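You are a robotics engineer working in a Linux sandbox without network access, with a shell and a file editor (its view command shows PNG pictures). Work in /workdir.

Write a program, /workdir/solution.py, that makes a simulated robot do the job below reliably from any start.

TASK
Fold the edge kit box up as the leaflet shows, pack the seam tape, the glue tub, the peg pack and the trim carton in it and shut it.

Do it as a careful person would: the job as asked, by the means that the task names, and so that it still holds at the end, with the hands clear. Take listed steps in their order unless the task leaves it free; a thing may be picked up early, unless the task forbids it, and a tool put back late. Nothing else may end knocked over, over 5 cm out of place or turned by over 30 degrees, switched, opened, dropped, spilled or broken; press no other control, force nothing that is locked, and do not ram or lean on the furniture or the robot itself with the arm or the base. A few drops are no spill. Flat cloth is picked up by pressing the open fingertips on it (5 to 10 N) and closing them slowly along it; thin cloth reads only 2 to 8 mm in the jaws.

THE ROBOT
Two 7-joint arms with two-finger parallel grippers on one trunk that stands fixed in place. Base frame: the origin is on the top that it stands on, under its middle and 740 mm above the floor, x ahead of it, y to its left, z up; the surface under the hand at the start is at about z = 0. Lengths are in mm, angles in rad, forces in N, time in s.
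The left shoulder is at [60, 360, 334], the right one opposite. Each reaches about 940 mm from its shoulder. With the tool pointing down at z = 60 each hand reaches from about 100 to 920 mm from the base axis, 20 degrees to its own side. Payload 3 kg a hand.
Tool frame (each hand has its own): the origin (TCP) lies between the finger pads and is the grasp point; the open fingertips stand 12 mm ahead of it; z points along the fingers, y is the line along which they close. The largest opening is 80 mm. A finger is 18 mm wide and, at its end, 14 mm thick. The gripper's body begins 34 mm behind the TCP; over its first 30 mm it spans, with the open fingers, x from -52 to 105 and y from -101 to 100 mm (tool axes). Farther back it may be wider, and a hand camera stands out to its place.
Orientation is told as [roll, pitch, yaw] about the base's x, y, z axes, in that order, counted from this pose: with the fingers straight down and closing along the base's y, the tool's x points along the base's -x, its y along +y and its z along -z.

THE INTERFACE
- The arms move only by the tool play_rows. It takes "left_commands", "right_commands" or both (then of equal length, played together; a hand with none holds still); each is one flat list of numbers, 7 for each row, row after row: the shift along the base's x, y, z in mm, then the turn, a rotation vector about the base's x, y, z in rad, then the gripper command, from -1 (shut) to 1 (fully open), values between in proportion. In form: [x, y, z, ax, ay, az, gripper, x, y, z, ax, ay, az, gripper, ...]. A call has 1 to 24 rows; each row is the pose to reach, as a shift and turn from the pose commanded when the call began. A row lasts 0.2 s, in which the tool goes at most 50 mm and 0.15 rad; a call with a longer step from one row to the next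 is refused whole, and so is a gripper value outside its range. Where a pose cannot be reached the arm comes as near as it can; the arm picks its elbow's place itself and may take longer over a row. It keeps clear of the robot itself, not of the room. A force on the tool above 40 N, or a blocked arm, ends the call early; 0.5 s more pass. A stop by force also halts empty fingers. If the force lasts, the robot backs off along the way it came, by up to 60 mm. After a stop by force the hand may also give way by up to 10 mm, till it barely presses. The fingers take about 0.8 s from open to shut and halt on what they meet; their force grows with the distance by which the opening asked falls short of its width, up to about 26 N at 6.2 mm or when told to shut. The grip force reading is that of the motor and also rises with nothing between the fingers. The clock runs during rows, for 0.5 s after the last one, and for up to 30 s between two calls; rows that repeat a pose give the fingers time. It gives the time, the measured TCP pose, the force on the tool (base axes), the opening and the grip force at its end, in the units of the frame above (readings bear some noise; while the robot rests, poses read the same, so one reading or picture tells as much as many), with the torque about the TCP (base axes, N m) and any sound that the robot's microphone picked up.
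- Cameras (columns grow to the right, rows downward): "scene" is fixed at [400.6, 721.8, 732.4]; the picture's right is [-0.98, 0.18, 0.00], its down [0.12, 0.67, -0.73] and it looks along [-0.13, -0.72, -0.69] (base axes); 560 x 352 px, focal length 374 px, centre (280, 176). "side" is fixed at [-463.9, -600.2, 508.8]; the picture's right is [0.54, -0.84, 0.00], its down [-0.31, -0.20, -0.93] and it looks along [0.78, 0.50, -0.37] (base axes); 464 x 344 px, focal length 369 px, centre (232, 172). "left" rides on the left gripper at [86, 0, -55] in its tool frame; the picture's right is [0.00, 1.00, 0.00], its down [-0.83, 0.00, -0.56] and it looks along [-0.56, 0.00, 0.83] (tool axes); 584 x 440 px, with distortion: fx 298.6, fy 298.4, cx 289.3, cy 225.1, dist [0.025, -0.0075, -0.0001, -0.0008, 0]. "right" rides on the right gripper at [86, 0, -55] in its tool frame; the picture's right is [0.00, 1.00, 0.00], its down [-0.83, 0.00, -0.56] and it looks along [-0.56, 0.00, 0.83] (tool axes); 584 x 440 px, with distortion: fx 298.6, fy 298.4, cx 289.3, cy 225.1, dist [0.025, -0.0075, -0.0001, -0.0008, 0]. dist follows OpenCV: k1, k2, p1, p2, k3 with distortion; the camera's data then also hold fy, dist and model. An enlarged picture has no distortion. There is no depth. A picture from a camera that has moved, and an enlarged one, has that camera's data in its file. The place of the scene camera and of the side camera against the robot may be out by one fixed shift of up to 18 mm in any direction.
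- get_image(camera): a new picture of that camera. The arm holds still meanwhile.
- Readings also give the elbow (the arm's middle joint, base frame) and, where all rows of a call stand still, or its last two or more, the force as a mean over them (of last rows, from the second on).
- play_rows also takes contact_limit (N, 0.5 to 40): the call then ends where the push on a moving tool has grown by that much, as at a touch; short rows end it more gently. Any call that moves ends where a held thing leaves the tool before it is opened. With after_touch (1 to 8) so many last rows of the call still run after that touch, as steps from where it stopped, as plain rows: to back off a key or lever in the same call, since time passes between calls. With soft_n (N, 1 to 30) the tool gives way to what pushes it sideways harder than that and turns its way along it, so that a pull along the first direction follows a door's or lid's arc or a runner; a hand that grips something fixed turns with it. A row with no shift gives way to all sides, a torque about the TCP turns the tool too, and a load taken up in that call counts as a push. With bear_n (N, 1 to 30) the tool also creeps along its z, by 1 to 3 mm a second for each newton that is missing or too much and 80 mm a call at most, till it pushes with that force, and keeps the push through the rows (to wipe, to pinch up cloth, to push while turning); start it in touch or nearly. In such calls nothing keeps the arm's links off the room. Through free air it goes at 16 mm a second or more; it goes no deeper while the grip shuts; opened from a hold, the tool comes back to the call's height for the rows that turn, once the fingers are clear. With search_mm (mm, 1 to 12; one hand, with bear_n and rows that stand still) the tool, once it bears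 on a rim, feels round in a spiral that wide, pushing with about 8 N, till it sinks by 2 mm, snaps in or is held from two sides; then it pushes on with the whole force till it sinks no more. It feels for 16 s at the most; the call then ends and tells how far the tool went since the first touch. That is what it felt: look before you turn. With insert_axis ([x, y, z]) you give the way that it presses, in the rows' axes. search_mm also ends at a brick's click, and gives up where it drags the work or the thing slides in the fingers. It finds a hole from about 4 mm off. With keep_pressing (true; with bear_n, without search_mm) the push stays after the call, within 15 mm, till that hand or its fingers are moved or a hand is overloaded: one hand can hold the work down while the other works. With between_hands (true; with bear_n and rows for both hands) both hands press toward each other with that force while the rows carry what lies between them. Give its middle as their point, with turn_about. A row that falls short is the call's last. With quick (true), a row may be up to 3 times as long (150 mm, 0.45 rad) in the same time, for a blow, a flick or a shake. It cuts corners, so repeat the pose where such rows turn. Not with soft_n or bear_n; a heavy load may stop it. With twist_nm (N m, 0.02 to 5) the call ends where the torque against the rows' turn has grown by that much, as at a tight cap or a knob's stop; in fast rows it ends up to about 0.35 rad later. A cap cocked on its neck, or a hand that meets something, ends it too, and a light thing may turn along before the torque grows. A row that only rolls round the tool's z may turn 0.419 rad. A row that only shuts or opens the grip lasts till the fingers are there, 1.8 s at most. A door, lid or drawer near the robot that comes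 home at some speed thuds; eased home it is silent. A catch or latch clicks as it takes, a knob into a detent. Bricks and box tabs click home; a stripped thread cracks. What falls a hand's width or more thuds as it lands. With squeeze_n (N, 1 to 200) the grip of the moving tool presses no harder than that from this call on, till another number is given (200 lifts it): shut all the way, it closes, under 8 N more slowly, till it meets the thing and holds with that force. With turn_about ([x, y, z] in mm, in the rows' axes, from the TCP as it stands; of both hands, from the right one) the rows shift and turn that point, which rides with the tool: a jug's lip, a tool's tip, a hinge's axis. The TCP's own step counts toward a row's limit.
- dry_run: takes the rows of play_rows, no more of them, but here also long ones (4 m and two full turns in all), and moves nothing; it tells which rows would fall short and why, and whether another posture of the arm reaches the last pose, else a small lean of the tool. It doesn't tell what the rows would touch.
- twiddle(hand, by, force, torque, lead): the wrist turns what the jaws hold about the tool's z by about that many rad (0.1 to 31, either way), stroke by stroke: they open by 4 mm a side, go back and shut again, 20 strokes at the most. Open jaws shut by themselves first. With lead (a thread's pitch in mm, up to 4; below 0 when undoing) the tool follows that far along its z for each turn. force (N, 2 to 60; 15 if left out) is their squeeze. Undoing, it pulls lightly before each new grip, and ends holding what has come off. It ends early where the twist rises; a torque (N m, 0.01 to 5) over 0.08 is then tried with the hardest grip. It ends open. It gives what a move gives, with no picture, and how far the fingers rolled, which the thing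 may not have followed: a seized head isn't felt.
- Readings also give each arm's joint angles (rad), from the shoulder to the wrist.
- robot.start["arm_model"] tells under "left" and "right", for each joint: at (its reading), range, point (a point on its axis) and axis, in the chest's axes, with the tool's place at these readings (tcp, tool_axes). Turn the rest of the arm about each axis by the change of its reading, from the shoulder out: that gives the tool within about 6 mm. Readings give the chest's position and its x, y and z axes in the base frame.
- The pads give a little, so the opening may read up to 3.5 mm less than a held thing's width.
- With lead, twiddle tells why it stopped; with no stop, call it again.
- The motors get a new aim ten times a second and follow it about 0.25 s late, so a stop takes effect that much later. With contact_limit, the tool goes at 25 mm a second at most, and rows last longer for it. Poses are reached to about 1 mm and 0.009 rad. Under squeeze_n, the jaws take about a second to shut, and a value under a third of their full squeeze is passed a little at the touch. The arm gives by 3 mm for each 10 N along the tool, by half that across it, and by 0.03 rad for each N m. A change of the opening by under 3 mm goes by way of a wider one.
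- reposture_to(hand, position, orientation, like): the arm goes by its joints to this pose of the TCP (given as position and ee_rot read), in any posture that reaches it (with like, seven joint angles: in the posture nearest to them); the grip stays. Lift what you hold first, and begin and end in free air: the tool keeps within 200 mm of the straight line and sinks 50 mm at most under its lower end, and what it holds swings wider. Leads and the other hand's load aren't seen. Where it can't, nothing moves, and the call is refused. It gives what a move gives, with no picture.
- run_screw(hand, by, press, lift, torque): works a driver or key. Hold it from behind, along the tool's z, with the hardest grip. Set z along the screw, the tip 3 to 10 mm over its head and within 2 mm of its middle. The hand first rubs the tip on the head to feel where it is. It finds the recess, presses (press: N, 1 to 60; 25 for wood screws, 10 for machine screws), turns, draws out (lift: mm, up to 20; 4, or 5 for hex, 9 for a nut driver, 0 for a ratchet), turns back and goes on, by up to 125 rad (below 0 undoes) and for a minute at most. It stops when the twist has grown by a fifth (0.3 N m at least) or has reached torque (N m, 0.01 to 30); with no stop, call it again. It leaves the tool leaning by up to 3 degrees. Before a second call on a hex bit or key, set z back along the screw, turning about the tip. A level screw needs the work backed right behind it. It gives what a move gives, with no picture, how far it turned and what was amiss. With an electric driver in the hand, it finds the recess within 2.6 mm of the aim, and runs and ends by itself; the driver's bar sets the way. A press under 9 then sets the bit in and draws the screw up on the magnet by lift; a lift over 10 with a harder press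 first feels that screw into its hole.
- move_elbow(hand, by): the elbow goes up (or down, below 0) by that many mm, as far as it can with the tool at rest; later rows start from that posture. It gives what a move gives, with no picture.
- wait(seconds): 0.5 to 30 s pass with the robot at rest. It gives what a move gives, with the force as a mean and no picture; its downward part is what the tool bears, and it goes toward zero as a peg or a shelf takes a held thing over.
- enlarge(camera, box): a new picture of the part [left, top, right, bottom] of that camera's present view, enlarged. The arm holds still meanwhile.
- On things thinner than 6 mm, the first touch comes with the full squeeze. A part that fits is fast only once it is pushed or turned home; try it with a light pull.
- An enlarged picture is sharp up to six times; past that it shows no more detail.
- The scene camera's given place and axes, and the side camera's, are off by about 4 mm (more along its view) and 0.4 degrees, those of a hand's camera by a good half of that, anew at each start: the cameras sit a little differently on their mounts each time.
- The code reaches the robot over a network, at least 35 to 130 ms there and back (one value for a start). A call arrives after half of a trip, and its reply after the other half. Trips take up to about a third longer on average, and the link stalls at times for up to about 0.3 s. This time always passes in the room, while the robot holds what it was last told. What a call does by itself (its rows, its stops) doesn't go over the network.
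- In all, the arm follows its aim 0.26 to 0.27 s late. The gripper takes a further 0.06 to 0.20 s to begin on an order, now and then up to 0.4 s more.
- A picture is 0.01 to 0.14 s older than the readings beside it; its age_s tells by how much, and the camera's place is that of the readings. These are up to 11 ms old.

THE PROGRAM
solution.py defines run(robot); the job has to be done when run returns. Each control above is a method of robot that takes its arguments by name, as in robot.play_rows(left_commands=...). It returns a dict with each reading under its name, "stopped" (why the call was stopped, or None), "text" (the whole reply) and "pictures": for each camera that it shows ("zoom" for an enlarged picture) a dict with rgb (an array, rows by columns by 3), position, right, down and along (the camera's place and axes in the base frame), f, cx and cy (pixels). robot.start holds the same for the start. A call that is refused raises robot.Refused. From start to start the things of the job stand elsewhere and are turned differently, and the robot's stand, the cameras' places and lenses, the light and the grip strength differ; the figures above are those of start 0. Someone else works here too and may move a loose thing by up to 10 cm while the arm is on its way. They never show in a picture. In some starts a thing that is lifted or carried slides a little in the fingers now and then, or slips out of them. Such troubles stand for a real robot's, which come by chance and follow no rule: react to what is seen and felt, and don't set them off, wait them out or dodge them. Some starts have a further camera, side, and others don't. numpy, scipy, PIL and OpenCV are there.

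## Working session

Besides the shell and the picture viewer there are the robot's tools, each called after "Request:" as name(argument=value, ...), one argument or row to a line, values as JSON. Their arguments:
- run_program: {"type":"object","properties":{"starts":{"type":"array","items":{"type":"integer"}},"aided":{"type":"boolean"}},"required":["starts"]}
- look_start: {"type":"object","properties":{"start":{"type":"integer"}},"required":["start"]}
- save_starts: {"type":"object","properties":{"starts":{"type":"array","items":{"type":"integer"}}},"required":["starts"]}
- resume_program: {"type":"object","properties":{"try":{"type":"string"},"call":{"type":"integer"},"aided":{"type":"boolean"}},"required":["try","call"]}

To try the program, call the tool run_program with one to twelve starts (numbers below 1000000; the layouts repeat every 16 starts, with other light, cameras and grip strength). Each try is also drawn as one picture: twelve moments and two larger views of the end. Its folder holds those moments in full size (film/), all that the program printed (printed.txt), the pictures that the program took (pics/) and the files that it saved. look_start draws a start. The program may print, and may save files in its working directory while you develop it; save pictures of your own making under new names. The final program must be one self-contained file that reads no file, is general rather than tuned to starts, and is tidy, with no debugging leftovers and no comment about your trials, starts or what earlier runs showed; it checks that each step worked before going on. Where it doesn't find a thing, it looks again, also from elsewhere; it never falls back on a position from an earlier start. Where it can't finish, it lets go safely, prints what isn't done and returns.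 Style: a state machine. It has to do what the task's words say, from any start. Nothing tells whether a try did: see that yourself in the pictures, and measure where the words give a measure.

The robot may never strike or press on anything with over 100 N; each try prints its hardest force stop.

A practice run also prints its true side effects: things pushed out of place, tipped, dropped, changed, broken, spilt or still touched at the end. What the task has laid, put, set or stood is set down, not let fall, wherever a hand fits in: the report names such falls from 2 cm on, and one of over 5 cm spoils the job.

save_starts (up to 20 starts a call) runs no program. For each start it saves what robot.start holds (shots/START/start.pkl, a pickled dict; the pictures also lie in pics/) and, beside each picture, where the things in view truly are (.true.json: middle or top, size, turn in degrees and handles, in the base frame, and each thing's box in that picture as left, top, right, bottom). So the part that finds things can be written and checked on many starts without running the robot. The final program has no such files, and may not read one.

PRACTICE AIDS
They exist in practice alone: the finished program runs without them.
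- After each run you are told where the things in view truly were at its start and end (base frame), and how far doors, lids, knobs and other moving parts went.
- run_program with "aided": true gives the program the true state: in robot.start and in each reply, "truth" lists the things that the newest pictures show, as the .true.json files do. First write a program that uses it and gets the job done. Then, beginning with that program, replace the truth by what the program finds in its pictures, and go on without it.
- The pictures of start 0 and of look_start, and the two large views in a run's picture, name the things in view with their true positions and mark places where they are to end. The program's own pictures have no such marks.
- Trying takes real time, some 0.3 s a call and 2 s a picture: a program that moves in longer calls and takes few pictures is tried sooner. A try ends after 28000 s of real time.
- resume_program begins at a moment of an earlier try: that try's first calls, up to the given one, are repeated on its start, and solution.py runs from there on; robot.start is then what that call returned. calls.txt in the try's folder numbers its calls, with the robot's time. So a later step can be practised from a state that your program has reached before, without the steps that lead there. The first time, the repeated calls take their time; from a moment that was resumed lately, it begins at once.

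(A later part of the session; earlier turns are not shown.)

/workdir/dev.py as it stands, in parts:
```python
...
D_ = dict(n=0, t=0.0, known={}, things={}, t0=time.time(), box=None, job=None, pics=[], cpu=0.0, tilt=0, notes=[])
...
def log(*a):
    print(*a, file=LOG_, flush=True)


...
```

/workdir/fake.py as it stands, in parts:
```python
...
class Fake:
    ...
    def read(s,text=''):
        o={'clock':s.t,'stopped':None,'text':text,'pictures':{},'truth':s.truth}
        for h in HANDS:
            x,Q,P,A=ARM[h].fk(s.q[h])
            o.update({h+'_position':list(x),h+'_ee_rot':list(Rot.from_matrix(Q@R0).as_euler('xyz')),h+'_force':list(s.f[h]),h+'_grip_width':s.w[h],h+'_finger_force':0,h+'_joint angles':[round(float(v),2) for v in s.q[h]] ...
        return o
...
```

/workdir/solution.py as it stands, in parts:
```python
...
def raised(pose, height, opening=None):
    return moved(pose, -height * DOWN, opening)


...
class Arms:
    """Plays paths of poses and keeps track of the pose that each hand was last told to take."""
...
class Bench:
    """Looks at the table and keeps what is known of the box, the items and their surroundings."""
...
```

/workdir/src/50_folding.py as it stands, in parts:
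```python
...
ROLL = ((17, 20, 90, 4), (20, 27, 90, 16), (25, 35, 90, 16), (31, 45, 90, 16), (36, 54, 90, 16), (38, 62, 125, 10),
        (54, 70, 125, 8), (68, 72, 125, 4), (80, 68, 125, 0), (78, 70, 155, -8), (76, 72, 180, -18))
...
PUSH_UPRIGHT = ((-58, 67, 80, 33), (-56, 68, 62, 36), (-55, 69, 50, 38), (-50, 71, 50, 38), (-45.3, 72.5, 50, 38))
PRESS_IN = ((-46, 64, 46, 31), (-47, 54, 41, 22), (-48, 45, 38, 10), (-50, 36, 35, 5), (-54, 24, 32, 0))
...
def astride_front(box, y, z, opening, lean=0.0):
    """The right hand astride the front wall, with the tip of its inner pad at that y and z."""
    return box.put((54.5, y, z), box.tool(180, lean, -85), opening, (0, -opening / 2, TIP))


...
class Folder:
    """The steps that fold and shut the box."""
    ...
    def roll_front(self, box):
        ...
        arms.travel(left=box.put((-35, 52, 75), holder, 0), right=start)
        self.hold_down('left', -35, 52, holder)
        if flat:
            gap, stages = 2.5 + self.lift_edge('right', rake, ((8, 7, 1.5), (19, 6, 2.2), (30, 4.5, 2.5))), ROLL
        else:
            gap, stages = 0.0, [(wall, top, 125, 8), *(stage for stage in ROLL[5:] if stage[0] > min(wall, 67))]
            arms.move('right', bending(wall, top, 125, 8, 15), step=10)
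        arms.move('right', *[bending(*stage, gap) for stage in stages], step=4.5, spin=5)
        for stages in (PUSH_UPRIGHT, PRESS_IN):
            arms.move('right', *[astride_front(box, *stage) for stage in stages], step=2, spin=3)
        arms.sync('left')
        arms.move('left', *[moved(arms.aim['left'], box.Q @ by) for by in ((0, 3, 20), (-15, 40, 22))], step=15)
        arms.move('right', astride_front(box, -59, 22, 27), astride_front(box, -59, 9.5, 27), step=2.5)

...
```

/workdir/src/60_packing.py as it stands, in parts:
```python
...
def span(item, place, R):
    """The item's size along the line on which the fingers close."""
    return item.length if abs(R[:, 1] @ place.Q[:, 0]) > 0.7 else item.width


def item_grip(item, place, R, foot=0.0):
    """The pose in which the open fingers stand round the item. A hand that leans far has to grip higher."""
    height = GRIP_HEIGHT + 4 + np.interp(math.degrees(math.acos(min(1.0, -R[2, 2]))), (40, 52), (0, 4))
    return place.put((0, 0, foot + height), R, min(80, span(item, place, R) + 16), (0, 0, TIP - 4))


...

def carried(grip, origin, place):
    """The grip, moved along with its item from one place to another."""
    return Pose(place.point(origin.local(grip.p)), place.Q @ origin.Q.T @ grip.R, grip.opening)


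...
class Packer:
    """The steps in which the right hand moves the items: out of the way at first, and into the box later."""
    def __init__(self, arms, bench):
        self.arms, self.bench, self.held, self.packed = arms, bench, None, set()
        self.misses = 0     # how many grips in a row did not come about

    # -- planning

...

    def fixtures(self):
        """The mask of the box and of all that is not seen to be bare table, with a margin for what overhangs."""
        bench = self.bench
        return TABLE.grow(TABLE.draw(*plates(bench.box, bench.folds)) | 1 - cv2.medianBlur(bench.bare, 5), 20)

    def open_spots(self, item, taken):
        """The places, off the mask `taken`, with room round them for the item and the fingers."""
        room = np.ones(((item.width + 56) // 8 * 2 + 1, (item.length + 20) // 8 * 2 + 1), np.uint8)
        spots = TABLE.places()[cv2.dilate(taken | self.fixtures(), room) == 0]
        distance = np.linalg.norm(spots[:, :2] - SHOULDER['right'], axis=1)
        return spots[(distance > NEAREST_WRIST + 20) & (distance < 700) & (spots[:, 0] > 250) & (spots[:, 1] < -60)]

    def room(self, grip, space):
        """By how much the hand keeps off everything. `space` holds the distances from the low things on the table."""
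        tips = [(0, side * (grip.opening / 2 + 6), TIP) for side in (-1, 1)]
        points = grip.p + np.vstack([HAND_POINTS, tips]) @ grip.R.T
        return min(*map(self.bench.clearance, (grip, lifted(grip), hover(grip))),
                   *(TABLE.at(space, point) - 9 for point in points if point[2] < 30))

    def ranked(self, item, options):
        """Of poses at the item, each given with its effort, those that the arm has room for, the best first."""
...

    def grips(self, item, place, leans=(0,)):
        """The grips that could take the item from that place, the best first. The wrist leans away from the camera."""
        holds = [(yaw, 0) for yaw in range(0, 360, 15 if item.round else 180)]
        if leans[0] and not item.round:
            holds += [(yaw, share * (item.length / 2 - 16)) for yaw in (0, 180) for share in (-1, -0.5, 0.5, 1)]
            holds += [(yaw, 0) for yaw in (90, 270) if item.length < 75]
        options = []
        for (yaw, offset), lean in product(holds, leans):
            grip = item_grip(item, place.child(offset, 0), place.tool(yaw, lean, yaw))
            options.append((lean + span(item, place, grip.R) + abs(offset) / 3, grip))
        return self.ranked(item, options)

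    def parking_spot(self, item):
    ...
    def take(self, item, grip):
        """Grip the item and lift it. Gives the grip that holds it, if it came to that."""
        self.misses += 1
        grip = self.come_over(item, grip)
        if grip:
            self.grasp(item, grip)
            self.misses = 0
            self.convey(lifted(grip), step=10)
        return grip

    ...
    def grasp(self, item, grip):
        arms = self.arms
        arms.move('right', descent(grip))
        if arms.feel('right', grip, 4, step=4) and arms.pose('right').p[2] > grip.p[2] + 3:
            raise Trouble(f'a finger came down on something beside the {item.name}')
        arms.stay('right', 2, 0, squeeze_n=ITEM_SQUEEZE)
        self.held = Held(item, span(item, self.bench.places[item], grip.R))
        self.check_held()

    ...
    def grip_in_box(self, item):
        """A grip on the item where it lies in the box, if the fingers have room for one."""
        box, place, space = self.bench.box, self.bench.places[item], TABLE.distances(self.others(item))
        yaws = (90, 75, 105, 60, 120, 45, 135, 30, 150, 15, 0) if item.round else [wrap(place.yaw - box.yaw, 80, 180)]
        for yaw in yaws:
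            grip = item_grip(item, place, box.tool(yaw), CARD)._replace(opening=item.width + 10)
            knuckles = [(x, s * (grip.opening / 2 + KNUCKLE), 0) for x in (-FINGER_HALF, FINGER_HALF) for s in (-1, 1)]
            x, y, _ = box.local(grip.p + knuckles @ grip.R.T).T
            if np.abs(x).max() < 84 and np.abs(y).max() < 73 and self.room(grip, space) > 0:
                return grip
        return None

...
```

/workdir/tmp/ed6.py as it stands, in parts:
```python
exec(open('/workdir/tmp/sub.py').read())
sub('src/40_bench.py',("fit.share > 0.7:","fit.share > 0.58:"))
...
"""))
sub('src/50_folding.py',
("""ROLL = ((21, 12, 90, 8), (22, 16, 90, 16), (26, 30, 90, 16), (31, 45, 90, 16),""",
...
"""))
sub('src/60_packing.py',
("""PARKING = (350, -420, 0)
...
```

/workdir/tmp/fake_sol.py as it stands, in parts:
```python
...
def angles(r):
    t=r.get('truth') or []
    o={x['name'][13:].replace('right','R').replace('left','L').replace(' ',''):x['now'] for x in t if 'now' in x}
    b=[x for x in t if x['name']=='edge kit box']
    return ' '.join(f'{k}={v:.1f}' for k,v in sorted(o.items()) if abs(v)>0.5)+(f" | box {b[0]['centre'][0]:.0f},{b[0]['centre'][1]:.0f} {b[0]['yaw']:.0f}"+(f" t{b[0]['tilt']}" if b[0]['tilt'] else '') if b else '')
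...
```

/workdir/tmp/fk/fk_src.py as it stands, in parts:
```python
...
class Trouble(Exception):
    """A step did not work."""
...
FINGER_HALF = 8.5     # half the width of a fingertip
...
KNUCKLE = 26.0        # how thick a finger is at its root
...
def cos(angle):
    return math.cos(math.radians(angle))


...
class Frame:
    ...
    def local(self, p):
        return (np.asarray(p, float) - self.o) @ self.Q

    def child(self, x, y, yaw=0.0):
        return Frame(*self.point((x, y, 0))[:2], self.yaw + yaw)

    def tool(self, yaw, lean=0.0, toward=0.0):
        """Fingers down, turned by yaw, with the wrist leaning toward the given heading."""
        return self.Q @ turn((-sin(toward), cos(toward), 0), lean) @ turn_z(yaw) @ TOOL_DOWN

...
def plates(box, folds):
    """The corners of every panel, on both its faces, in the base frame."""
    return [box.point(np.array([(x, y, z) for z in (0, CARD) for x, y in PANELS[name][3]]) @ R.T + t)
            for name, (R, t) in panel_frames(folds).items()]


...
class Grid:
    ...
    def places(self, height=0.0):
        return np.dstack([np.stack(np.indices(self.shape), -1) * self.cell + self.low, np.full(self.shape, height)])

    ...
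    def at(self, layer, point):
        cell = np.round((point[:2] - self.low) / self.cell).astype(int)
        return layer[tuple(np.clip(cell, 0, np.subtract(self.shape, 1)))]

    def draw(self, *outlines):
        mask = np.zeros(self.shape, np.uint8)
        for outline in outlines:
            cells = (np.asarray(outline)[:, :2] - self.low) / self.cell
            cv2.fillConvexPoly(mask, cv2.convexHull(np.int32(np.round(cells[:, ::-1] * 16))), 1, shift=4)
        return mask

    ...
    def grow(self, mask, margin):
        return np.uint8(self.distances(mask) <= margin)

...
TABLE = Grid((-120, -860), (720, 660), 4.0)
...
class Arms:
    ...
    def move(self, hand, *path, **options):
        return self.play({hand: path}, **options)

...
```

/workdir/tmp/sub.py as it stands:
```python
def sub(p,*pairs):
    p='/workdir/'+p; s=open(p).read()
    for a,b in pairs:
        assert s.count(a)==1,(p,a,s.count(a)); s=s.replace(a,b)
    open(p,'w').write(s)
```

```bash
cd /workdir && cp -r src tmp/src_090 && python3 - <<'E'
exec(open('/workdir/tmp/sub.py').read())
sub('src/60_packing.py',
('''def carried(grip, origin, place):''',
'''def knuckles(grip):
    """The outer corners of the fingers' roots."""
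    corners = [(x, side * (grip.opening / 2 + KNUCKLE), -25) for x in (-FINGER_HALF, FINGER_HALF) for side in (-1, 1)]
    return grip.p + corners @ grip.R.T


def carried(grip, origin, place):'''),
('''        self.misses = 0     # how many grips in a row did not come about
''','''        self.misses = 0     # how many grips in a row did not come about
        self.blocked = []   # the grips in which a finger came down on something
'''),
('''    def fixtures(self):
        """The mask of the box and of all that is not seen to be bare table, with a margin for what overhangs."""
        bench = self.bench
        return TABLE.grow(TABLE.draw(*plates(bench.box, bench.folds)) | 1 - cv2.medianBlur(bench.bare, 5), 20)
''','''    def clutter(self):
        """The mask of all that is not seen to be bare table, with a margin for what overhangs."""
        return TABLE.grow(1 - cv2.medianBlur(self.bench.bare, 5), 20)
'''),
('''        spots = TABLE.places()[cv2.dilate(taken | self.fixtures(), room) == 0]
''','''        box = TABLE.grow(TABLE.draw(*plates(self.bench.box, self.bench.folds)), 20)
        spots = TABLE.places()[cv2.dilate(taken | box | self.clutter(), room) == 0]
'''),
('''        options = []
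        for (yaw, offset), lean in product(holds, leans):
            grip = item_grip(item, place.child(offset, 0), place.tool(yaw, lean, yaw))
            options.append((lean + span(item, place, grip.R) + abs(offset) / 3, grip))
        return self.ranked(item, options)
''','''        clutter, options = self.clutter(), []
        for (yaw, offset), lean in product(holds, leans):
            grip = item_grip(item, place.child(offset, 0), place.tool(yaw, lean, yaw))
            cramped = not lean and any(TABLE.at(clutter, point) for point in knuckles(grip))
            if not self.was_blocked(grip):
                options.append((lean + span(item, place, grip.R) + abs(offset) / 3 + 20 * cramped, grip))
        return self.ranked(item, options)
'''),
('''    def grips(self, item, place, leans=(0,)):''',
'''    def was_blocked(self, grip):
        return any(np.linalg.norm(grip.p - other.p) < 10 and abs(grip.R[:, 1] @ other.R[:, 1]) > cos(20)
                   and grip.R[:, 2] @ other.R[:, 2] > cos(10) for other in self.blocked)

    def grips(self, item, place, leans=(0,)):'''),
('''            raise Trouble(f'a finger came down on something beside the {item.name}')
''','''            self.blocked.append(grip)
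            raise Trouble(f'a finger came down on something beside the {item.name}')
'''),
('''            self.grasp(item, grip)
            self.misses = 0
''','''            self.grasp(item, grip)
            self.misses, self.blocked = 0, []
'''),
('''        self.misses = 0
        raise Trouble('the hand does not get at''','''        self.misses, self.blocked = 0, []
        raise Trouble('the hand does not get at'''),
('''            knuckles = [(x, s * (grip.opening / 2 + KNUCKLE), 0) for x in (-FINGER_HALF, FINGER_HALF) for s in (-1, 1)]
            x, y, _ = box.local(grip.p + knuckles @ grip.R.T).T
            if np.abs(x).max() < 84 and np.abs(y).max() < 73 and self.room(grip, space) > 0:
''','''            x, y, _ = np.abs(box.local(knuckles(grip))).max(0)
            if x < 84 and y < 73 and self.room(grip, space) > 0:
'''),
)
sub('src/50_folding.py',
('''        for stages in (PUSH_UPRIGHT, PRESS_IN):
            arms.move('right', *[astride_front(box, *stage) for stage in stages], step=2, spin=3)
''','''        if arms.move('right', *[astride_front(box, *stage) for stage in PUSH_UPRIGHT], step=2, spin=3, contact_limit=15):
            raise Trouble('the front wall slipped off the finger')
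        arms.move('right', *[astride_front(box, *stage) for stage in PRESS_IN], step=2, spin=3)
'''))
E
grep -n "fixtures" src/* dev.py fake*.py; awk 'length>120 {print FILENAME": "FNR": "length}' src/*; cat R.py | head -60; cat tmp/o9.py tmp/o1.py
```

```text
src/50_folding.py: 318: 121
"""R.py RUN START 'state name' [occurrence] [extra override lines...] : build a dev program that resumes there"""
import sys,pickle,zlib,base64,subprocess
run,start,state=sys.argv[1:4]; k=int(sys.argv[4]) if len(sys.argv)>4 else 0
s=[x for x in pickle.load(open(f'/workdir/runs/{run}_start{start}/snaps.pkl','rb')) if x['state']==state][k]
open('/workdir/tmp/o2.py','w').write(f"TRIES = 2\nRESUME_ = {base64.b64encode(zlib.compress(pickle.dumps(s)))!r}\n"+'\n'.join(sys.argv[5:])+'\n')
subprocess.run(['/workdir/build.sh','dev','tmp/o2.py']); print('call',s['n'],'t',s['t'])

TRIES = 6
LAYOUTS_ = [(216,85),(246,-175),(215,113),(210,135),(268,132),(216,161),(248,-240),(325,174),(211,160),(355,158),(215,172),(210,52),(260,119),(248,110),(241,88),(322,178)]
F_ = dict(layout=None, done=set())
plain_survey_ = Bench.survey
def survey_(self):
    plain_survey_(self)
    F_['layout'] = int(np.argmin(np.linalg.norm(np.array(LAYOUTS_) - self.box.o[:2], axis=1)))
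    log('  layout', F_['layout'])
Bench.survey = survey_
def once_(tag, layouts):
    if F_['layout'] in layouts and tag not in F_['done']:
        F_['done'].add(tag); return True
plain_bear_ = Arms.bear
def bear_(self, hand, force, rows, **o):
    plain_bear_(self, hand, force, rows, **o)
    if force == 10 and o.get('keep_pressing') and once_('lid', LID_):
        raise Trouble('FORCED')
Arms.bear = bear_
plain_stow_ = Packer.stow
def stow_(self, item, crept=0):
    d = DROP_.get(F_['layout'])
    if d and item.name.startswith(d[0]) and once_('drop', DROP_):
        box = self.bench.box
        self.bench.places[item] = box.child(*item.berth, 90)
        self.convey(item_grip(item, box.child(d[1], d[2], d[3]), box.tool(d[3]), OVER_THE_WALL), step=20)
        self.release(10)
        raise Trouble('FORCED drop')
    plain_stow_(self, item, crept)
Packer.stow = stow_
plain_grips_, plain_out_ = Packer.grips, Packer.draw_out
def grips_(self, item, place, leans=(0,)):
    if leans[0] and item.name[:3] == DRAG_.get(F_['layout']) and 'drag' not in F_['done']:
        return []
    return plain_grips_(self, item, place, leans)
def out_(self, item, top, way):
    F_['done'].add('drag'); plain_out_(self, item, top, way)
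Packer.grips, Packer.draw_out = grips_, out_
plain_move_ = Arms.move
def move_(self, hand, *path, **o):
    if len(path) == len(ROLL) and o.get('spin') == 5 and once_('roll', ROLL_):
        plain_move_(self, hand, *path[:4], **o)
        raise Trouble('FORCED')
    return plain_move_(self, hand, *path, **o)
Arms.move = move_
LID_ = (14, 2, 8)
DROP_ = {12: ('glue', 50, -44, 90), 1: ('trim', 52, -34, 100), 7: ('peg', 35, -30, 75), 4: ('seam', 50, -43, 90)}
DRAG_ = {0: 'peg', 10: 'tri', 6: 'peg', 15: 'glu'}
ROLL_ = (6, 15)
TRIES = 4
```

```bash
cd /workdir && python3 - <<'E'
exec(open('/workdir/tmp/sub.py').read())
sub('src/60_packing.py',
('''            if x < 84 and y < 73 and self.room(grip, space) > 0:
''','''            if x < 84 and y < 73 and self.room(grip, space) > 0 and not self.was_blocked(grip):
'''))
sub('src/50_folding.py',
('''        if arms.move('right', *[astride_front(box, *stage) for stage in PUSH_UPRIGHT], step=2, spin=3, contact_limit=15):
            raise Trouble('the front wall slipped off the finger')
        arms.move('right', *[astride_front(box, *stage) for stage in PRESS_IN], step=2, spin=3)
''','''        push, press = ([astride_front(box, *stage) for stage in stages] for stages in (PUSH_UPRIGHT, PRESS_IN))
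        if arms.move('right', *push, step=2, spin=3, contact_limit=15):
            raise Trouble('the front wall slipped off the finger')
        arms.move('right', *press, step=2, spin=3)
'''))
E
cat > tmp/o10.py <<'E'
TRIES = 6
LAYOUTS_ = [(216,85),(246,-175),(215,113),(210,135),(268,132),(216,161),(248,-240),(325,174),(211,160),(355,158),(215,172),(210,52),(260,119),(248,110),(241,88),(322,178)]
F_ = dict(layout=None, done=set())
plain_survey_ = Bench.survey
def survey_(self):
    plain_survey_(self)
    F_['layout'] = int(np.argmin(np.linalg.norm(np.array(LAYOUTS_) - self.box.o[:2], axis=1)))
    log('  layout', F_['layout'])
Bench.survey = survey_
def once_(tag, layouts):
    if F_['layout'] in layouts and tag not in F_['done']:
        F_['done'].add(tag); return True
plain_bear_ = Arms.bear
def bear_(self, hand, force, rows, **o):
    plain_bear_(self, hand, force, rows, **o)
    if force == 10 and o.get('keep_pressing') and once_('lid', LID_):
        raise Trouble('FORCED')
Arms.bear = bear_
plain_move_ = Arms.move
def move_(self, hand, *path, **o):
    if len(path) == len(ROLL) and o.get('spin') == 5 and once_('roll', SLIP_):
        path = list(path[:6]) + [raised(p, 14) for p in path[6:9]] + list(path[9:])
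    return plain_move_(self, hand, *path, **o)
Arms.move = move_
plain_tip_ = Folder.tip_tray
def tip_(self, box, angles):
    if once_('tip', TIP_):
        plain_tip_(self, box, angles[:TIP_[F_['layout']]])
        raise Trouble('FORCED')
    plain_tip_(self, box, angles)
Folder.tip_tray = tip_
plain_wait_ = Arms.wait
def wait_(self, seconds):
    plain_wait_(self, seconds)
    if D_['job'].state == WAIT_.get(F_['layout']) and once_('wait', WAIT_):
        raise Trouble('FORCED')
Arms.wait = wait_
plain_grips_ = Packer.grips
def grips_(self, item, place, leans=(0,)):
    if F_['layout'] == 4:
        self.clutter = lambda: np.zeros(TABLE.shape, np.uint8)
    try:
        return plain_grips_(self, item, place, leans)
    finally:
        self.__dict__.pop('clutter', None)
Packer.grips = grips_
LID_ = (2, 8, 11)
TIP_ = {0: 8, 5: 5, 9: 11}
SLIP_ = (1, 6)
WAIT_ = {7: 'lift the lid', 10: 'raise the back wall', 12: 'crease the flap'}
E
grep -n "D_\['job'\]" dev.py | head -3; ./build.sh dev tmp/o10.py; python3 -m py_compile solution.py; timeout 500 python3 fake2.py 4 2>&1 | tail -5
```

```text
122:        X = D_['box'] or (D_['job'].bench.box if D_['job'] else None) or BASE
243:    job = D_['job'] = Job(robot)
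2267 solution.py
The box is folded, packed and shut.
   t 1192 seam tape(370.3,-22.9,80.0) glue tub(300.7,-8.6,80.0) peg pack(263.1,-72.0,80.0) trim carton(329.7,-85.8,80.0)
   feet 1 left[30, 0] @ hold_side:5<fold_front_ear:1 |turn in the left front ear
   reach -40  @ look:2<fold_front_ear:6 |turn in the left front ear
   feet -3 left[30, 0] @ lift_edge:18<crease:8 |crease the left wing
```

Request:
run_program(
  starts=[228,240,241,242,245,246,247,248,249,250,251,252],
  aided=true,
)

```text
start 228: the program ran to its end; ended at 1339 s after 698 calls; force stops 0; side effects: none; picture: runs/091_start228/film.png
truly, at the start (base frame, mm): edge kit box middle [268.0, 132.0, 2.0], turned 17.0 degrees; seam tape middle [101.0, -47.0, 10.0], turned -33.0 degrees; edge kit box inside top [268.0, 134.0, 3.0], turned 17.0 degrees; glue tub middle [421.0, -131.0, 12.0], turned -4.0 degrees; peg pack middle [264.0, -192.0, 11.0], turned -54.0 degrees; trim carton middle [110.0, -186.0, 10.0], turned -32.0 degrees; box leaflet middle [546.0, 258.0, 133.0], turned -84.0 degrees; fabric bolt middle [414.0, -380.0, 20.0], turned -89.0 degrees; edge kit box right side middle [374.0, 166.0, 2.0], turned to 0.0 degrees (shut 90.0, open 0.0); edge kit box right front ear middle [407.0, 63.0, 2.0], turned to -0.0 degrees (shut 90.0, open 0.0); edge kit box right back ear middle [343.0, 267.0, 2.0], turned to 0.0 degrees (shut 90.0, open 0.0); edge kit box front wall middle [300.0, 31.0, 2.0], turned to -0.0 degrees (shut 90.0, open 0.0); edge kit box wall top middle [309.0, 4.0, 2.0], turned to -0.0 degrees (shut 90.0, open 0.0); edge kit box inner wall middle [317.0, -22.0, 2.0], turned to 0.0 degrees (shut 90.0, open 0.0); edge kit box right lid wing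 middle [301.0, 363.0, 2.0], turned to 0.0 degrees (shut 90.0, open 0.0); edge kit box back wall middle [236.0, 234.0, 2.0], turned to -0.0 degrees (shut 90.0, open 0.0)
truly, at the end (base frame, mm): edge kit box middle [307.0, -66.0, 2.0], turned -12.0 degrees; seam tape middle [365.0, -28.0, 13.0], turned -41.0 degrees; edge kit box inside top [308.0, -64.0, 3.0], turned -12.0 degrees; glue tub middle [295.0, -13.0, 15.0], turned -22.0 degrees; peg pack middle [253.0, -75.0, 14.0], turned -102.0 degrees; trim carton middle [320.0, -92.0, 13.0], turned -102.0 degrees; edge kit box wall top middle [291.0, -143.0, 51.0], turned to 90.2 degrees (shut 90.0, open 0.0); edge kit box lid flap middle [292.0, -135.0, 28.0], turned to 86.4 degrees (shut 90.0, open 0.0); edge kit box front wall middle [290.0, -146.0, 26.0], turned to 89.4 degrees (shut 90.0, open 0.0); edge kit box inner wall middle [291.0, -139.0, 26.0], turned to 88.9 degrees (shut 90.0, open 0.0); edge kit box right front ear middle [347.0, -155.0, 26.0], turned to 89.6 degrees (shut 90.0, open 0.0); edge kit box lid middle [309.0, -59.0, 49.0], turned to 93.3 degrees (shut 90.0, open 0.0); edge kit box left front ear middle [235.0, -131.0, 26.0], turned to 89.6 degrees (shut 90.0, open 0.0); edge kit box right lid wing middle [388.0, -79.0, 31.0], turned to 89.9 degrees (shut 90.0, open 0.0); edge kit box right side middle [392.0, -84.0, 26.0], turned to 89.7 degrees (shut 90.0, open 0.0); edge kit box left lid wing middle [228.0, -45.0, 31.0], turned to 90.1 degrees (shut 90.0, open 0.0)
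truly, parts that move: edge kit box right side turns from 90 (shut) to 0 (open) degrees: 0 at the start, 0 to 146.7 on the way, 89.7 at the end; edge kit box right front ear turns from 90 (shut) to 0 (open) degrees: -0 at the start, -27.9 to 141.5 on the way, 89.6 at the end; edge kit box right back ear turns from 90 (shut) to 0 (open) degrees: 0 at the start, -27.9 to 157.2 on the way, 90 at the end; edge kit box front wall turns from 90 (shut) to 0 (open) degrees: -0 at the start, -0 to 90.5 on the way, 89.4 at the end; edge kit box wall top turns from 90 (shut) to 0 (open) degrees: -0 at the start, -0 to 97.5 on the way, 90.2 at the end; edge kit box inner wall turns from 90 (shut) to 0 (open) degrees: 0 at the start, 0 to 107.8 on the way, 88.9 at the end; edge kit box right lid wing turns from 90 (shut) to 0 (open) degrees: 0 at the start, 0 to 156 on the way, 89.9 at the end; edge kit box back wall turns from 90 (shut) to 0 (open) degrees: -0 at the start, -1.2 to 90.5 on the way, 87.5 at the end
Could not clear the table: stopped in row 13 (right hand): the held thing left the tool; the commanded pose is now the measured one.
Could not clear the table: stopped in row 6 (right hand): the held thing left the tool; the commanded pose is now the measured one.
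Could not clear the table: the glue tub is not between the fingers.
Could not pack the trim carton: stopped in row 9 (right hand): the held thing left the tool; the commanded pose is now the measured one.
The box is folded, packed and shut.

start 240: the program ran to its end; ended at 1315 s after 637 calls; force stops 0; side effects: none; picture: runs/091_start240/film.png
truly, at the start (base frame, mm): edge kit box middle [216.0, 85.0, 2.0], turned 27.0 degrees; seam tape middle [191.0, -189.0, 10.0], turned -6.0 degrees; edge kit box inside top [215.0, 87.0, 3.0], turned 27.0 degrees; glue tub middle [266.0, -281.0, 12.0], turned -82.0 degrees; peg pack middle [83.0, -235.0, 11.0], turned 92.0 degrees; trim carton middle [406.0, -227.0, 10.0], turned 148.0 degrees; box leaflet middle [580.0, 83.0, 133.0], turned -99.0 degrees; edge kit box right front ear middle [363.0, 40.0, 2.0], turned to -0.0 degrees (shut 90.0, open 0.0); fabric bolt middle [464.0, -480.0, 20.0], turned -89.0 degrees; edge kit box inner wall middle [289.0, -59.0, 2.0], turned to 0.0 degrees (shut 90.0, open 0.0); edge kit box wall top middle [276.0, -34.0, 2.0], turned to -0.0 degrees (shut 90.0, open 0.0); edge kit box front wall middle [264.0, -10.0, 2.0], turned to -0.0 degrees (shut 90.0, open 0.0); edge kit box right side middle [315.0, 135.0, 2.0], turned to 0.0 degrees (shut 90.0, open 0.0); edge kit box left front ear middle [165.0, -61.0, 2.0], turned to -0.0 degrees (shut 90.0, open 0.0); edge kit box right back ear middle [267.0, 230.0, 2.0], turned to 0.0 degrees (shut 90.0, open 0.0)
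truly, at the end (base frame, mm): edge kit box middle [316.0, -62.0, 2.0], turned -10.0 degrees; seam tape middle [375.0, -26.0, 13.0], turned -9.0 degrees; edge kit box inside top [316.0, -60.0, 3.0], turned -10.0 degrees; glue tub middle [301.0, -9.0, 15.0], turned -92.0 degrees; peg pack middle [264.0, -73.0, 14.0], turned 80.0 degrees; trim carton middle [330.0, -87.0, 13.0], turned 81.0 degrees; edge kit box wall top middle [303.0, -139.0, 51.0], turned to 89.8 degrees (shut 90.0, open 0.0); edge kit box front wall middle [302.0, -142.0, 26.0], turned to 89.4 degrees (shut 90.0, open 0.0); edge kit box inner wall middle [303.0, -135.0, 26.0], turned to 89.4 degrees (shut 90.0, open 0.0); edge kit box lid flap middle [304.0, -131.0, 27.0], turned to 85.8 degrees (shut 90.0, open 0.0); edge kit box right front ear middle [359.0, -149.0, 26.0], turned to 89.6 degrees (shut 90.0, open 0.0); edge kit box lid middle [317.0, -55.0, 49.0], turned to 93.9 degrees (shut 90.0, open 0.0); edge kit box left front ear middle [247.0, -129.0, 25.0], turned to 89.6 degrees (shut 90.0, open 0.0); edge kit box right lid wing middle [398.0, -71.0, 30.0], turned to 89.7 degrees (shut 90.0, open 0.0); edge kit box right side middle [402.0, -76.0, 26.0], turned to 89.8 degrees (shut 90.0, open 0.0); edge kit box left lid wing middle [236.0, -43.0, 30.0], turned to 91.1 degrees (shut 90.0, open 0.0)
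truly, parts that move: edge kit box right front ear turns from 90 (shut) to 0 (open) degrees: -0 at the start, -28.5 to 139.3 on the way, 89.6 at the end; edge kit box inner wall turns from 90 (shut) to 0 (open) degrees: 0 at the start, 0 to 109 on the way, 89.4 at the end; edge kit box wall top turns from 90 (shut) to 0 (open) degrees: -0 at the start, -0 to 97.4 on the way, 89.8 at the end; edge kit box front wall turns from 90 (shut) to 0 (open) degrees: -0 at the start, -0 to 90.5 on the way, 89.4 at the end; edge kit box right side turns from 90 (shut) to 0 (open) degrees: 0 at the start, 0 to 147 on the way, 89.8 at the end; edge kit box left front ear turns from 90 (shut) to 0 (open) degrees: -0 at the start, -28.6 to 142.5 on the way, 89.6 at the end; edge kit box right back ear turns from 90 (shut) to 0 (open) degrees: 0 at the start, -28.4 to 158.9 on the way, 91.2 at the end; edge kit box back wall turns from 90 (shut) to 0 (open) degrees: -0 at the start, -0.6 to 90.5 on the way, 87.5 at the end
Could not crease the back wall: FORCED.
The box is folded, packed and shut.

start 241: the program ran to its end; ended at 1142 s after 552 calls; force stops 0; side effects: none; picture: runs/091_start241/film.png
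truly, at the start (base frame, mm): edge kit box middle [246.0, -175.0, 2.0], turned 19.0 degrees; seam tape middle [248.0, -511.0, 10.0], turned 173.0 degrees; edge kit box inside top [245.0, -173.0, 3.0], turned 19.0 degrees; glue tub middle [141.0, -576.0, 12.0], turned -8.0 degrees; peg pack middle [412.0, -487.0, 11.0], turned 135.0 degrees; trim carton middle [255.0, -629.0, 10.0], turned 100.0 degrees; box leaflet middle [570.0, -217.0, 133.0], turned -91.0 degrees; edge kit box right side middle [351.0, -138.0, 2.0], turned to 0.0 degrees (shut 90.0, open 0.0); edge kit box right back ear middle [316.0, -39.0, 2.0], turned to 0.0 degrees (shut 90.0, open 0.0); edge kit box right front ear middle [386.0, -240.0, 2.0], turned to -0.0 degrees (shut 90.0, open 0.0); edge kit box right lid wing middle [272.0, 57.0, 2.0], turned to 0.0 degrees (shut 90.0, open 0.0); edge kit box back wall middle [211.0, -75.0, 2.0], turned to -0.0 degrees (shut 90.0, open 0.0); edge kit box front wall middle [280.0, -275.0, 2.0], turned to -0.0 degrees (shut 90.0, open 0.0)
truly, at the end (base frame, mm): edge kit box middle [317.0, -60.0, 2.0], turned -8.0 degrees; seam tape middle [371.0, -25.0, 13.0], turned 174.0 degrees; edge kit box inside top [317.0, -58.0, 3.0], turned -8.0 degrees; glue tub middle [301.0, -8.0, 15.0], turned -16.0 degrees; peg pack middle [264.0, -72.0, 14.0], turned 82.0 degrees; edge kit box wall top middle [305.0, -138.0, 51.0], turned to 90.9 degrees (shut 90.0, open 0.0); edge kit box front wall middle [305.0, -141.0, 26.0], turned to 89.4 degrees (shut 90.0, open 0.0); edge kit box inner wall middle [306.0, -134.0, 26.0], turned to 88.3 degrees (shut 90.0, open 0.0); edge kit box lid flap middle [306.0, -129.0, 26.0], turned to 85.7 degrees (shut 90.0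, open 0.0); edge kit box right front ear middle [362.0, -146.0, 26.0], turned to 89.6 degrees (shut 90.0, open 0.0); edge kit box lid middle [318.0, -53.0, 48.0], turned to 94.0 degrees (shut 90.0, open 0.0); edge kit box left front ear middle [249.0, -129.0, 25.0], turned to 89.6 degrees (shut 90.0, open 0.0); edge kit box right lid wing middle [398.0, -67.0, 29.0], turned to 89.7 degrees (shut 90.0, open 0.0); edge kit box right side middle [402.0, -73.0, 26.0], turned to 89.7 degrees (shut 90.0, open 0.0); edge kit box left lid wing middle [236.0, -44.0, 29.0], turned to 90.9 degrees (shut 90.0, open 0.0); edge kit box left side middle [232.0, -47.0, 26.0], turned to 91.4 degrees (shut 90.0, open 0.0)
truly, parts that move: edge kit box right side turns from 90 (shut) to 0 (open) degrees: 0 at the start, 0 to 148.2 on the way, 89.7 at the end; edge kit box right back ear turns from 90 (shut) to 0 (open) degrees: 0 at the start, -34 to 156.9 on the way, 90 at the end; edge kit box right front ear turns from 90 (shut) to 0 (open) degrees: -0 at the start, -34 to 143.6 on the way, 89.6 at the end; edge kit box right lid wing turns from 90 (shut) to 0 (open) degrees: 0 at the start, 0 to 156.8 on the way, 89.7 at the end; edge kit box back wall turns from 90 (shut) to 0 (open) degrees: -0 at the start, -0.4 to 90.5 on the way, 87.5 at the end; edge kit box front wall turns from 90 (shut) to 0 (open) degrees: -0 at the start, -0 to 90.8 on the way, 89.4 at the end; edge kit box inner wall turns from 90 (shut) to 0 (open) degrees: 0 at the start, 0 to 109.2 on the way, 88.3 at the end; edge kit box wall top turns from 90 (shut) to 0 (open) degrees: -0 at the start, -0 to 97.5 on the way, 90.9 at the end
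Could not pack the seam tape: stopped in row 10 (right hand): the held thing left the tool; the commanded pose is now the measured one.
The box is folded, packed and shut.

start 242: the program ran to its end; ended at 1318 s after 670 calls; force stops 5, the hardest at 43 N; side effects: none; picture: runs/091_start242/film.png
truly, at the start (base frame, mm): edge kit box middle [215.0, 113.0, 2.0], turned -25.0 degrees; seam tape middle [340.0, -171.0, 10.0], turned -112.0 degrees; edge kit box inside top [215.0, 114.0, 3.0], turned -25.0 degrees; glue tub middle [84.0, -198.0, 12.0], turned -74.0 degrees; peg pack middle [410.0, -301.0, 11.0], turned -171.0 degrees; trim carton middle [230.0, -270.0, 10.0], turned -180.0 degrees; box leaflet middle [577.0, 42.0, 133.0], turned -88.0 degrees; fabric bolt middle [464.0, -480.0, 20.0], turned -89.0 degrees; edge kit box right back ear middle [359.0, 163.0, 2.0], turned to 0.0 degrees (shut 90.0, open 0.0); edge kit box right side middle [316.0, 67.0, 2.0], turned to 0.0 degrees (shut 90.0, open 0.0); edge kit box right lid wing middle [394.0, 262.0, 2.0], turned to 0.0 degrees (shut 90.0, open 0.0)
truly, at the end (base frame, mm): edge kit box middle [317.0, -58.0, 2.0], turned -9.0 degrees; seam tape middle [372.0, -20.0, 13.0], turned -129.0 degrees; edge kit box inside top [317.0, -56.0, 3.0], turned -9.0 degrees; glue tub middle [301.0, -6.0, 15.0], turned -83.0 degrees; peg pack middle [265.0, -71.0, 14.0], turned -99.0 degrees; trim carton middle [332.0, -84.0, 13.0], turned -99.0 degrees; edge kit box lid flap middle [306.0, -125.0, 70.0], turned to 89.0 degrees (shut 90.0, open 0.0); edge kit box wall top middle [305.0, -135.0, 50.0], turned to 92.6 degrees (shut 90.0, open 0.0); edge kit box lid middle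 [318.0, -47.0, 70.0], turned to 79.3 degrees (shut 90.0, open 0.0); edge kit box front wall middle [304.0, -139.0, 26.0], turned to 89.4 degrees (shut 90.0, open 0.0); edge kit box inner wall middle [305.0, -132.0, 26.0], turned to 86.6 degrees (shut 90.0, open 0.0); edge kit box right front ear middle [362.0, -144.0, 26.0], turned to 89.6 degrees (shut 90.0, open 0.0); edge kit box left front ear middle [249.0, -127.0, 25.0], turned to 89.6 degrees (shut 90.0, open 0.0); edge kit box right lid wing middle [398.0, -67.0, 52.0], turned to 89.5 degrees (shut 90.0, open 0.0); edge kit box left lid wing middle [236.0, -42.0, 52.0], turned to 90.8 degrees (shut 90.0, open 0.0); edge kit box right side middle [402.0, -71.0, 26.0], turned to 89.7 degrees (shut 90.0, open 0.0)
truly, parts that move: edge kit box right back ear turns from 90 (shut) to 0 (open) degrees: 0 at the start, -34 to 161.3 on the way, 89.3 at the end; edge kit box right side turns from 90 (shut) to 0 (open) degrees: 0 at the start, 0 to 148.2 on the way, 89.7 at the end; edge kit box right lid wing turns from 90 (shut) to 0 (open) degrees: 0 at the start, 0 to 155.2 on the way, 89.5 at the end; edge kit box back wall turns from 90 (shut) to 0 (open) degrees: -0 at the start, -0.4 to 90.5 on the way, 86 at the end; edge kit box lid turns from 90 (shut) to 0 (open) degrees: 0 at the start, -1.7 to 79.9 on the way, 79.3 at the end; edge kit box right front ear turns from 90 (shut) to 0 (open) degrees: -0 at the start, -34.1 to 141.5 on the way, 89.6 at the end; edge kit box lid flap turns from 90 (shut) to 0 (open) degrees: 0 at the start, 0 to 106.8 on the way, 89 at the end; edge kit box left back ear turns from 90 (shut) to 0 (open) degrees: 0 at the start, -30.3 to 157.1 on the way, 89.4 at the end
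Could not clear the table: the seam tape is not between the fingers.
Could not clear the table: the peg pack is not between the fingers.
Could not shut the lid: FORCED.
Could not shut the lid: stopped in row 4 (left hand): the force on the tool passed its limit at 42 N (the readings are from after the stop); the commanded pose is now the measured one.
Could not shut the lid: stopped in row 4 (left hand): the force on the tool passed its limit at 40 N (the readings are from after the stop); the commanded pose is now the measured one.
Could not shut the lid: stopped in row 4 (left hand): the force on the tool passed its limit at 43 N (the readings are from after the stop); the commanded pose is now the measured one.
Could not shut the lid: stopped in row 4 (left hand): the force on the tool passed its limit at 41 N (the readings are from after the stop); the commanded pose is now the measured one.
Could not shut the lid: stopped in row 4 (left hand): the force on the tool passed its limit at 43 N (the readings are from after the stop); the commanded pose is now the measured one.
Not done: shut the lid.

start 245: the program ran to its end; ended at 1206 s after 613 calls; force stops 0; side effects: none; picture: runs/091_start245/film.png
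truly, at the start (base frame, mm): edge kit box middle [216.0, 161.0, 2.0], turned -8.0 degrees; seam tape middle [202.0, -117.0, 10.0], turned -103.0 degrees; edge kit box inside top [216.0, 163.0, 3.0], turned -8.0 degrees; glue tub middle [91.0, -244.0, 12.0], turned 95.0 degrees; peg pack middle [491.0, -75.0, 11.0], turned -17.0 degrees; trim carton middle [363.0, -182.0, 10.0], turned -42.0 degrees; box leaflet middle [585.0, 271.0, 133.0], turned -90.0 degrees; fabric bolt middle [464.0, -380.0, 20.0], turned -89.0 degrees; edge kit box right side middle [326.0, 147.0, 2.0], turned to 0.0 degrees (shut 90.0, open 0.0); edge kit box right front ear middle [312.0, 40.0, 2.0], turned to -0.0 degrees (shut 90.0, open 0.0); edge kit box right back ear middle [340.0, 252.0, 2.0], turned to 0.0 degrees (shut 90.0, open 0.0); edge kit box right lid wing middle [344.0, 357.0, 2.0], turned to 0.0 degrees (shut 90.0, open 0.0)
truly, at the end (base frame, mm): edge kit box middle [316.0, -65.0, 2.0], turned -9.0 degrees; seam tape middle [374.0, -26.0, 13.0], turned -107.0 degrees; edge kit box inside top [317.0, -64.0, 3.0], turned -9.0 degrees; glue tub middle [301.0, -14.0, 15.0], turned 86.0 degrees; peg pack middle [264.0, -78.0, 14.0], turned -98.0 degrees; trim carton middle [331.0, -91.0, 13.0], turned -98.0 degrees; edge kit box wall top middle [305.0, -143.0, 51.0], turned to 88.5 degrees (shut 90.0, open 0.0); edge kit box front wall middle [304.0, -146.0, 26.0], turned to 89.4 degrees (shut 90.0, open 0.0); edge kit box inner wall middle [305.0, -139.0, 27.0], turned to 90.7 degrees (shut 90.0, open 0.0); edge kit box lid flap middle [306.0, -135.0, 25.0], turned to 85.4 degrees (shut 90.0, open 0.0); edge kit box lid middle [317.0, -58.0, 48.0], turned to 94.3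 degrees (shut 90.0, open 0.0); edge kit box right front ear middle [361.0, -151.0, 26.0], turned to 89.6 degrees (shut 90.0, open 0.0); edge kit box left front ear middle [248.0, -134.0, 26.0], turned to 89.6 degrees (shut 90.0, open 0.0); edge kit box right lid wing middle [398.0, -73.0, 29.0], turned to 89.7 degrees (shut 90.0, open 0.0); edge kit box right side middle [402.0, -78.0, 26.0], turned to 89.9 degrees (shut 90.0, open 0.0); edge kit box left lid wing middle [236.0, -48.0, 29.0], turned to 90.5 degrees (shut 90.0, open 0.0)
truly, parts that move: edge kit box right side turns from 90 (shut) to 0 (open) degrees: 0 at the start, 0 to 148.8 on the way, 89.9 at the end; edge kit box right front ear turns from 90 (shut) to 0 (open) degrees: -0 at the start, -36.3 to 140.8 on the way, 89.6 at the end; edge kit box right back ear turns from 90 (shut) to 0 (open) degrees: 0 at the start, -36.2 to 158.2 on the way, 90.4 at the end; edge kit box right lid wing turns from 90 (shut) to 0 (open) degrees: 0 at the start, 0 to 157.1 on the way, 89.7 at the end; edge kit box back wall turns from 90 (shut) to 0 (open) degrees: -0 at the start, -0.6 to 90.5 on the way, 87.5 at the end; edge kit box front wall turns from 90 (shut) to 0 (open) degrees: -0 at the start, -0 to 90.5 on the way, 89.4 at the end; edge kit box wall top turns from 90 (shut) to 0 (open) degrees: -0 at the start, -0 to 97.4 on the way, 88.5 at the end; edge kit box inner wall turns from 90 (shut) to 0 (open) degrees: 0 at the start, 0 to 108.1 on the way, 90.7 at the end
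Could not crease the back wall: FORCED.
The box is folded, packed and shut.

start 246: the program ran to its end; ended at 1139 s after 559 calls; force stops 0; side effects: none; picture: runs/091_start246/film.png
truly, at the start (base frame, mm): edge kit box middle [248.0, -240.0, 2.0], turned 24.0 degrees; seam tape middle [192.0, -581.0, 10.0], turned 39.0 degrees; edge kit box inside top [247.0, -238.0, 3.0], turned 24.0 degrees; glue tub middle [450.0, -432.0, 12.0], turned -145.0 degrees; peg pack middle [79.0, -573.0, 11.0], turned -171.0 degrees; trim carton middle [317.0, -471.0, 10.0], turned -146.0 degrees; box leaflet middle [600.0, -224.0, 133.0], turned -91.0 degrees; edge kit box right side middle [350.0, -195.0, 2.0], turned to 0.0 degrees (shut 90.0, open 0.0); edge kit box right back ear middle [307.0, -98.0, 2.0], turned to 0.0 degrees (shut 90.0, open 0.0); edge kit box right front ear middle [393.0, -293.0, 2.0], turned to -0.0 degrees (shut 90.0, open 0.0); edge kit box right lid wing middle [255.0, -6.0, 2.0], turned to 0.0 degrees (shut 90.0, open 0.0)
truly, at the end (base frame, mm): edge kit box middle [315.0, -65.0, 2.0], turned -9.0 degrees; seam tape middle [370.0, -27.0, 13.0], turned 22.0 degrees; edge kit box inside top [315.0, -63.0, 3.0], turned -9.0 degrees; glue tub middle [299.0, -15.0, 15.0], turned -124.0 degrees; peg pack middle [261.0, -78.0, 14.0], turned -98.0 degrees; trim carton middle [329.0, -90.0, 13.0], turned -99.0 degrees; edge kit box wall top middle [303.0, -142.0, 51.0], turned to 89.4 degrees (shut 90.0, open 0.0); edge kit box lid flap middle [304.0, -134.0, 28.0], turned to 86.3 degrees (shut 90.0, open 0.0); edge kit box front wall middle [303.0, -146.0, 26.0], turned to 89.4 degrees (shut 90.0, open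 0.0); edge kit box inner wall middle [304.0, -139.0, 26.0], turned to 89.8 degrees (shut 90.0, open 0.0); edge kit box lid middle [316.0, -58.0, 49.0], turned to 93.4 degrees (shut 90.0, open 0.0); edge kit box right front ear middle [360.0, -151.0, 26.0], turned to 89.6 degrees (shut 90.0, open 0.0); edge kit box left front ear middle [247.0, -134.0, 26.0], turned to 89.6 degrees (shut 90.0, open 0.0); edge kit box right lid wing middle [397.0, -73.0, 30.0], turned to 89.8 degrees (shut 90.0, open 0.0); edge kit box right side middle [401.0, -78.0, 26.0], turned to 89.5 degrees (shut 90.0, open 0.0); edge kit box left lid wing middle [235.0, -48.0, 30.0], turned to 90.2 degrees (shut 90.0, open 0.0)
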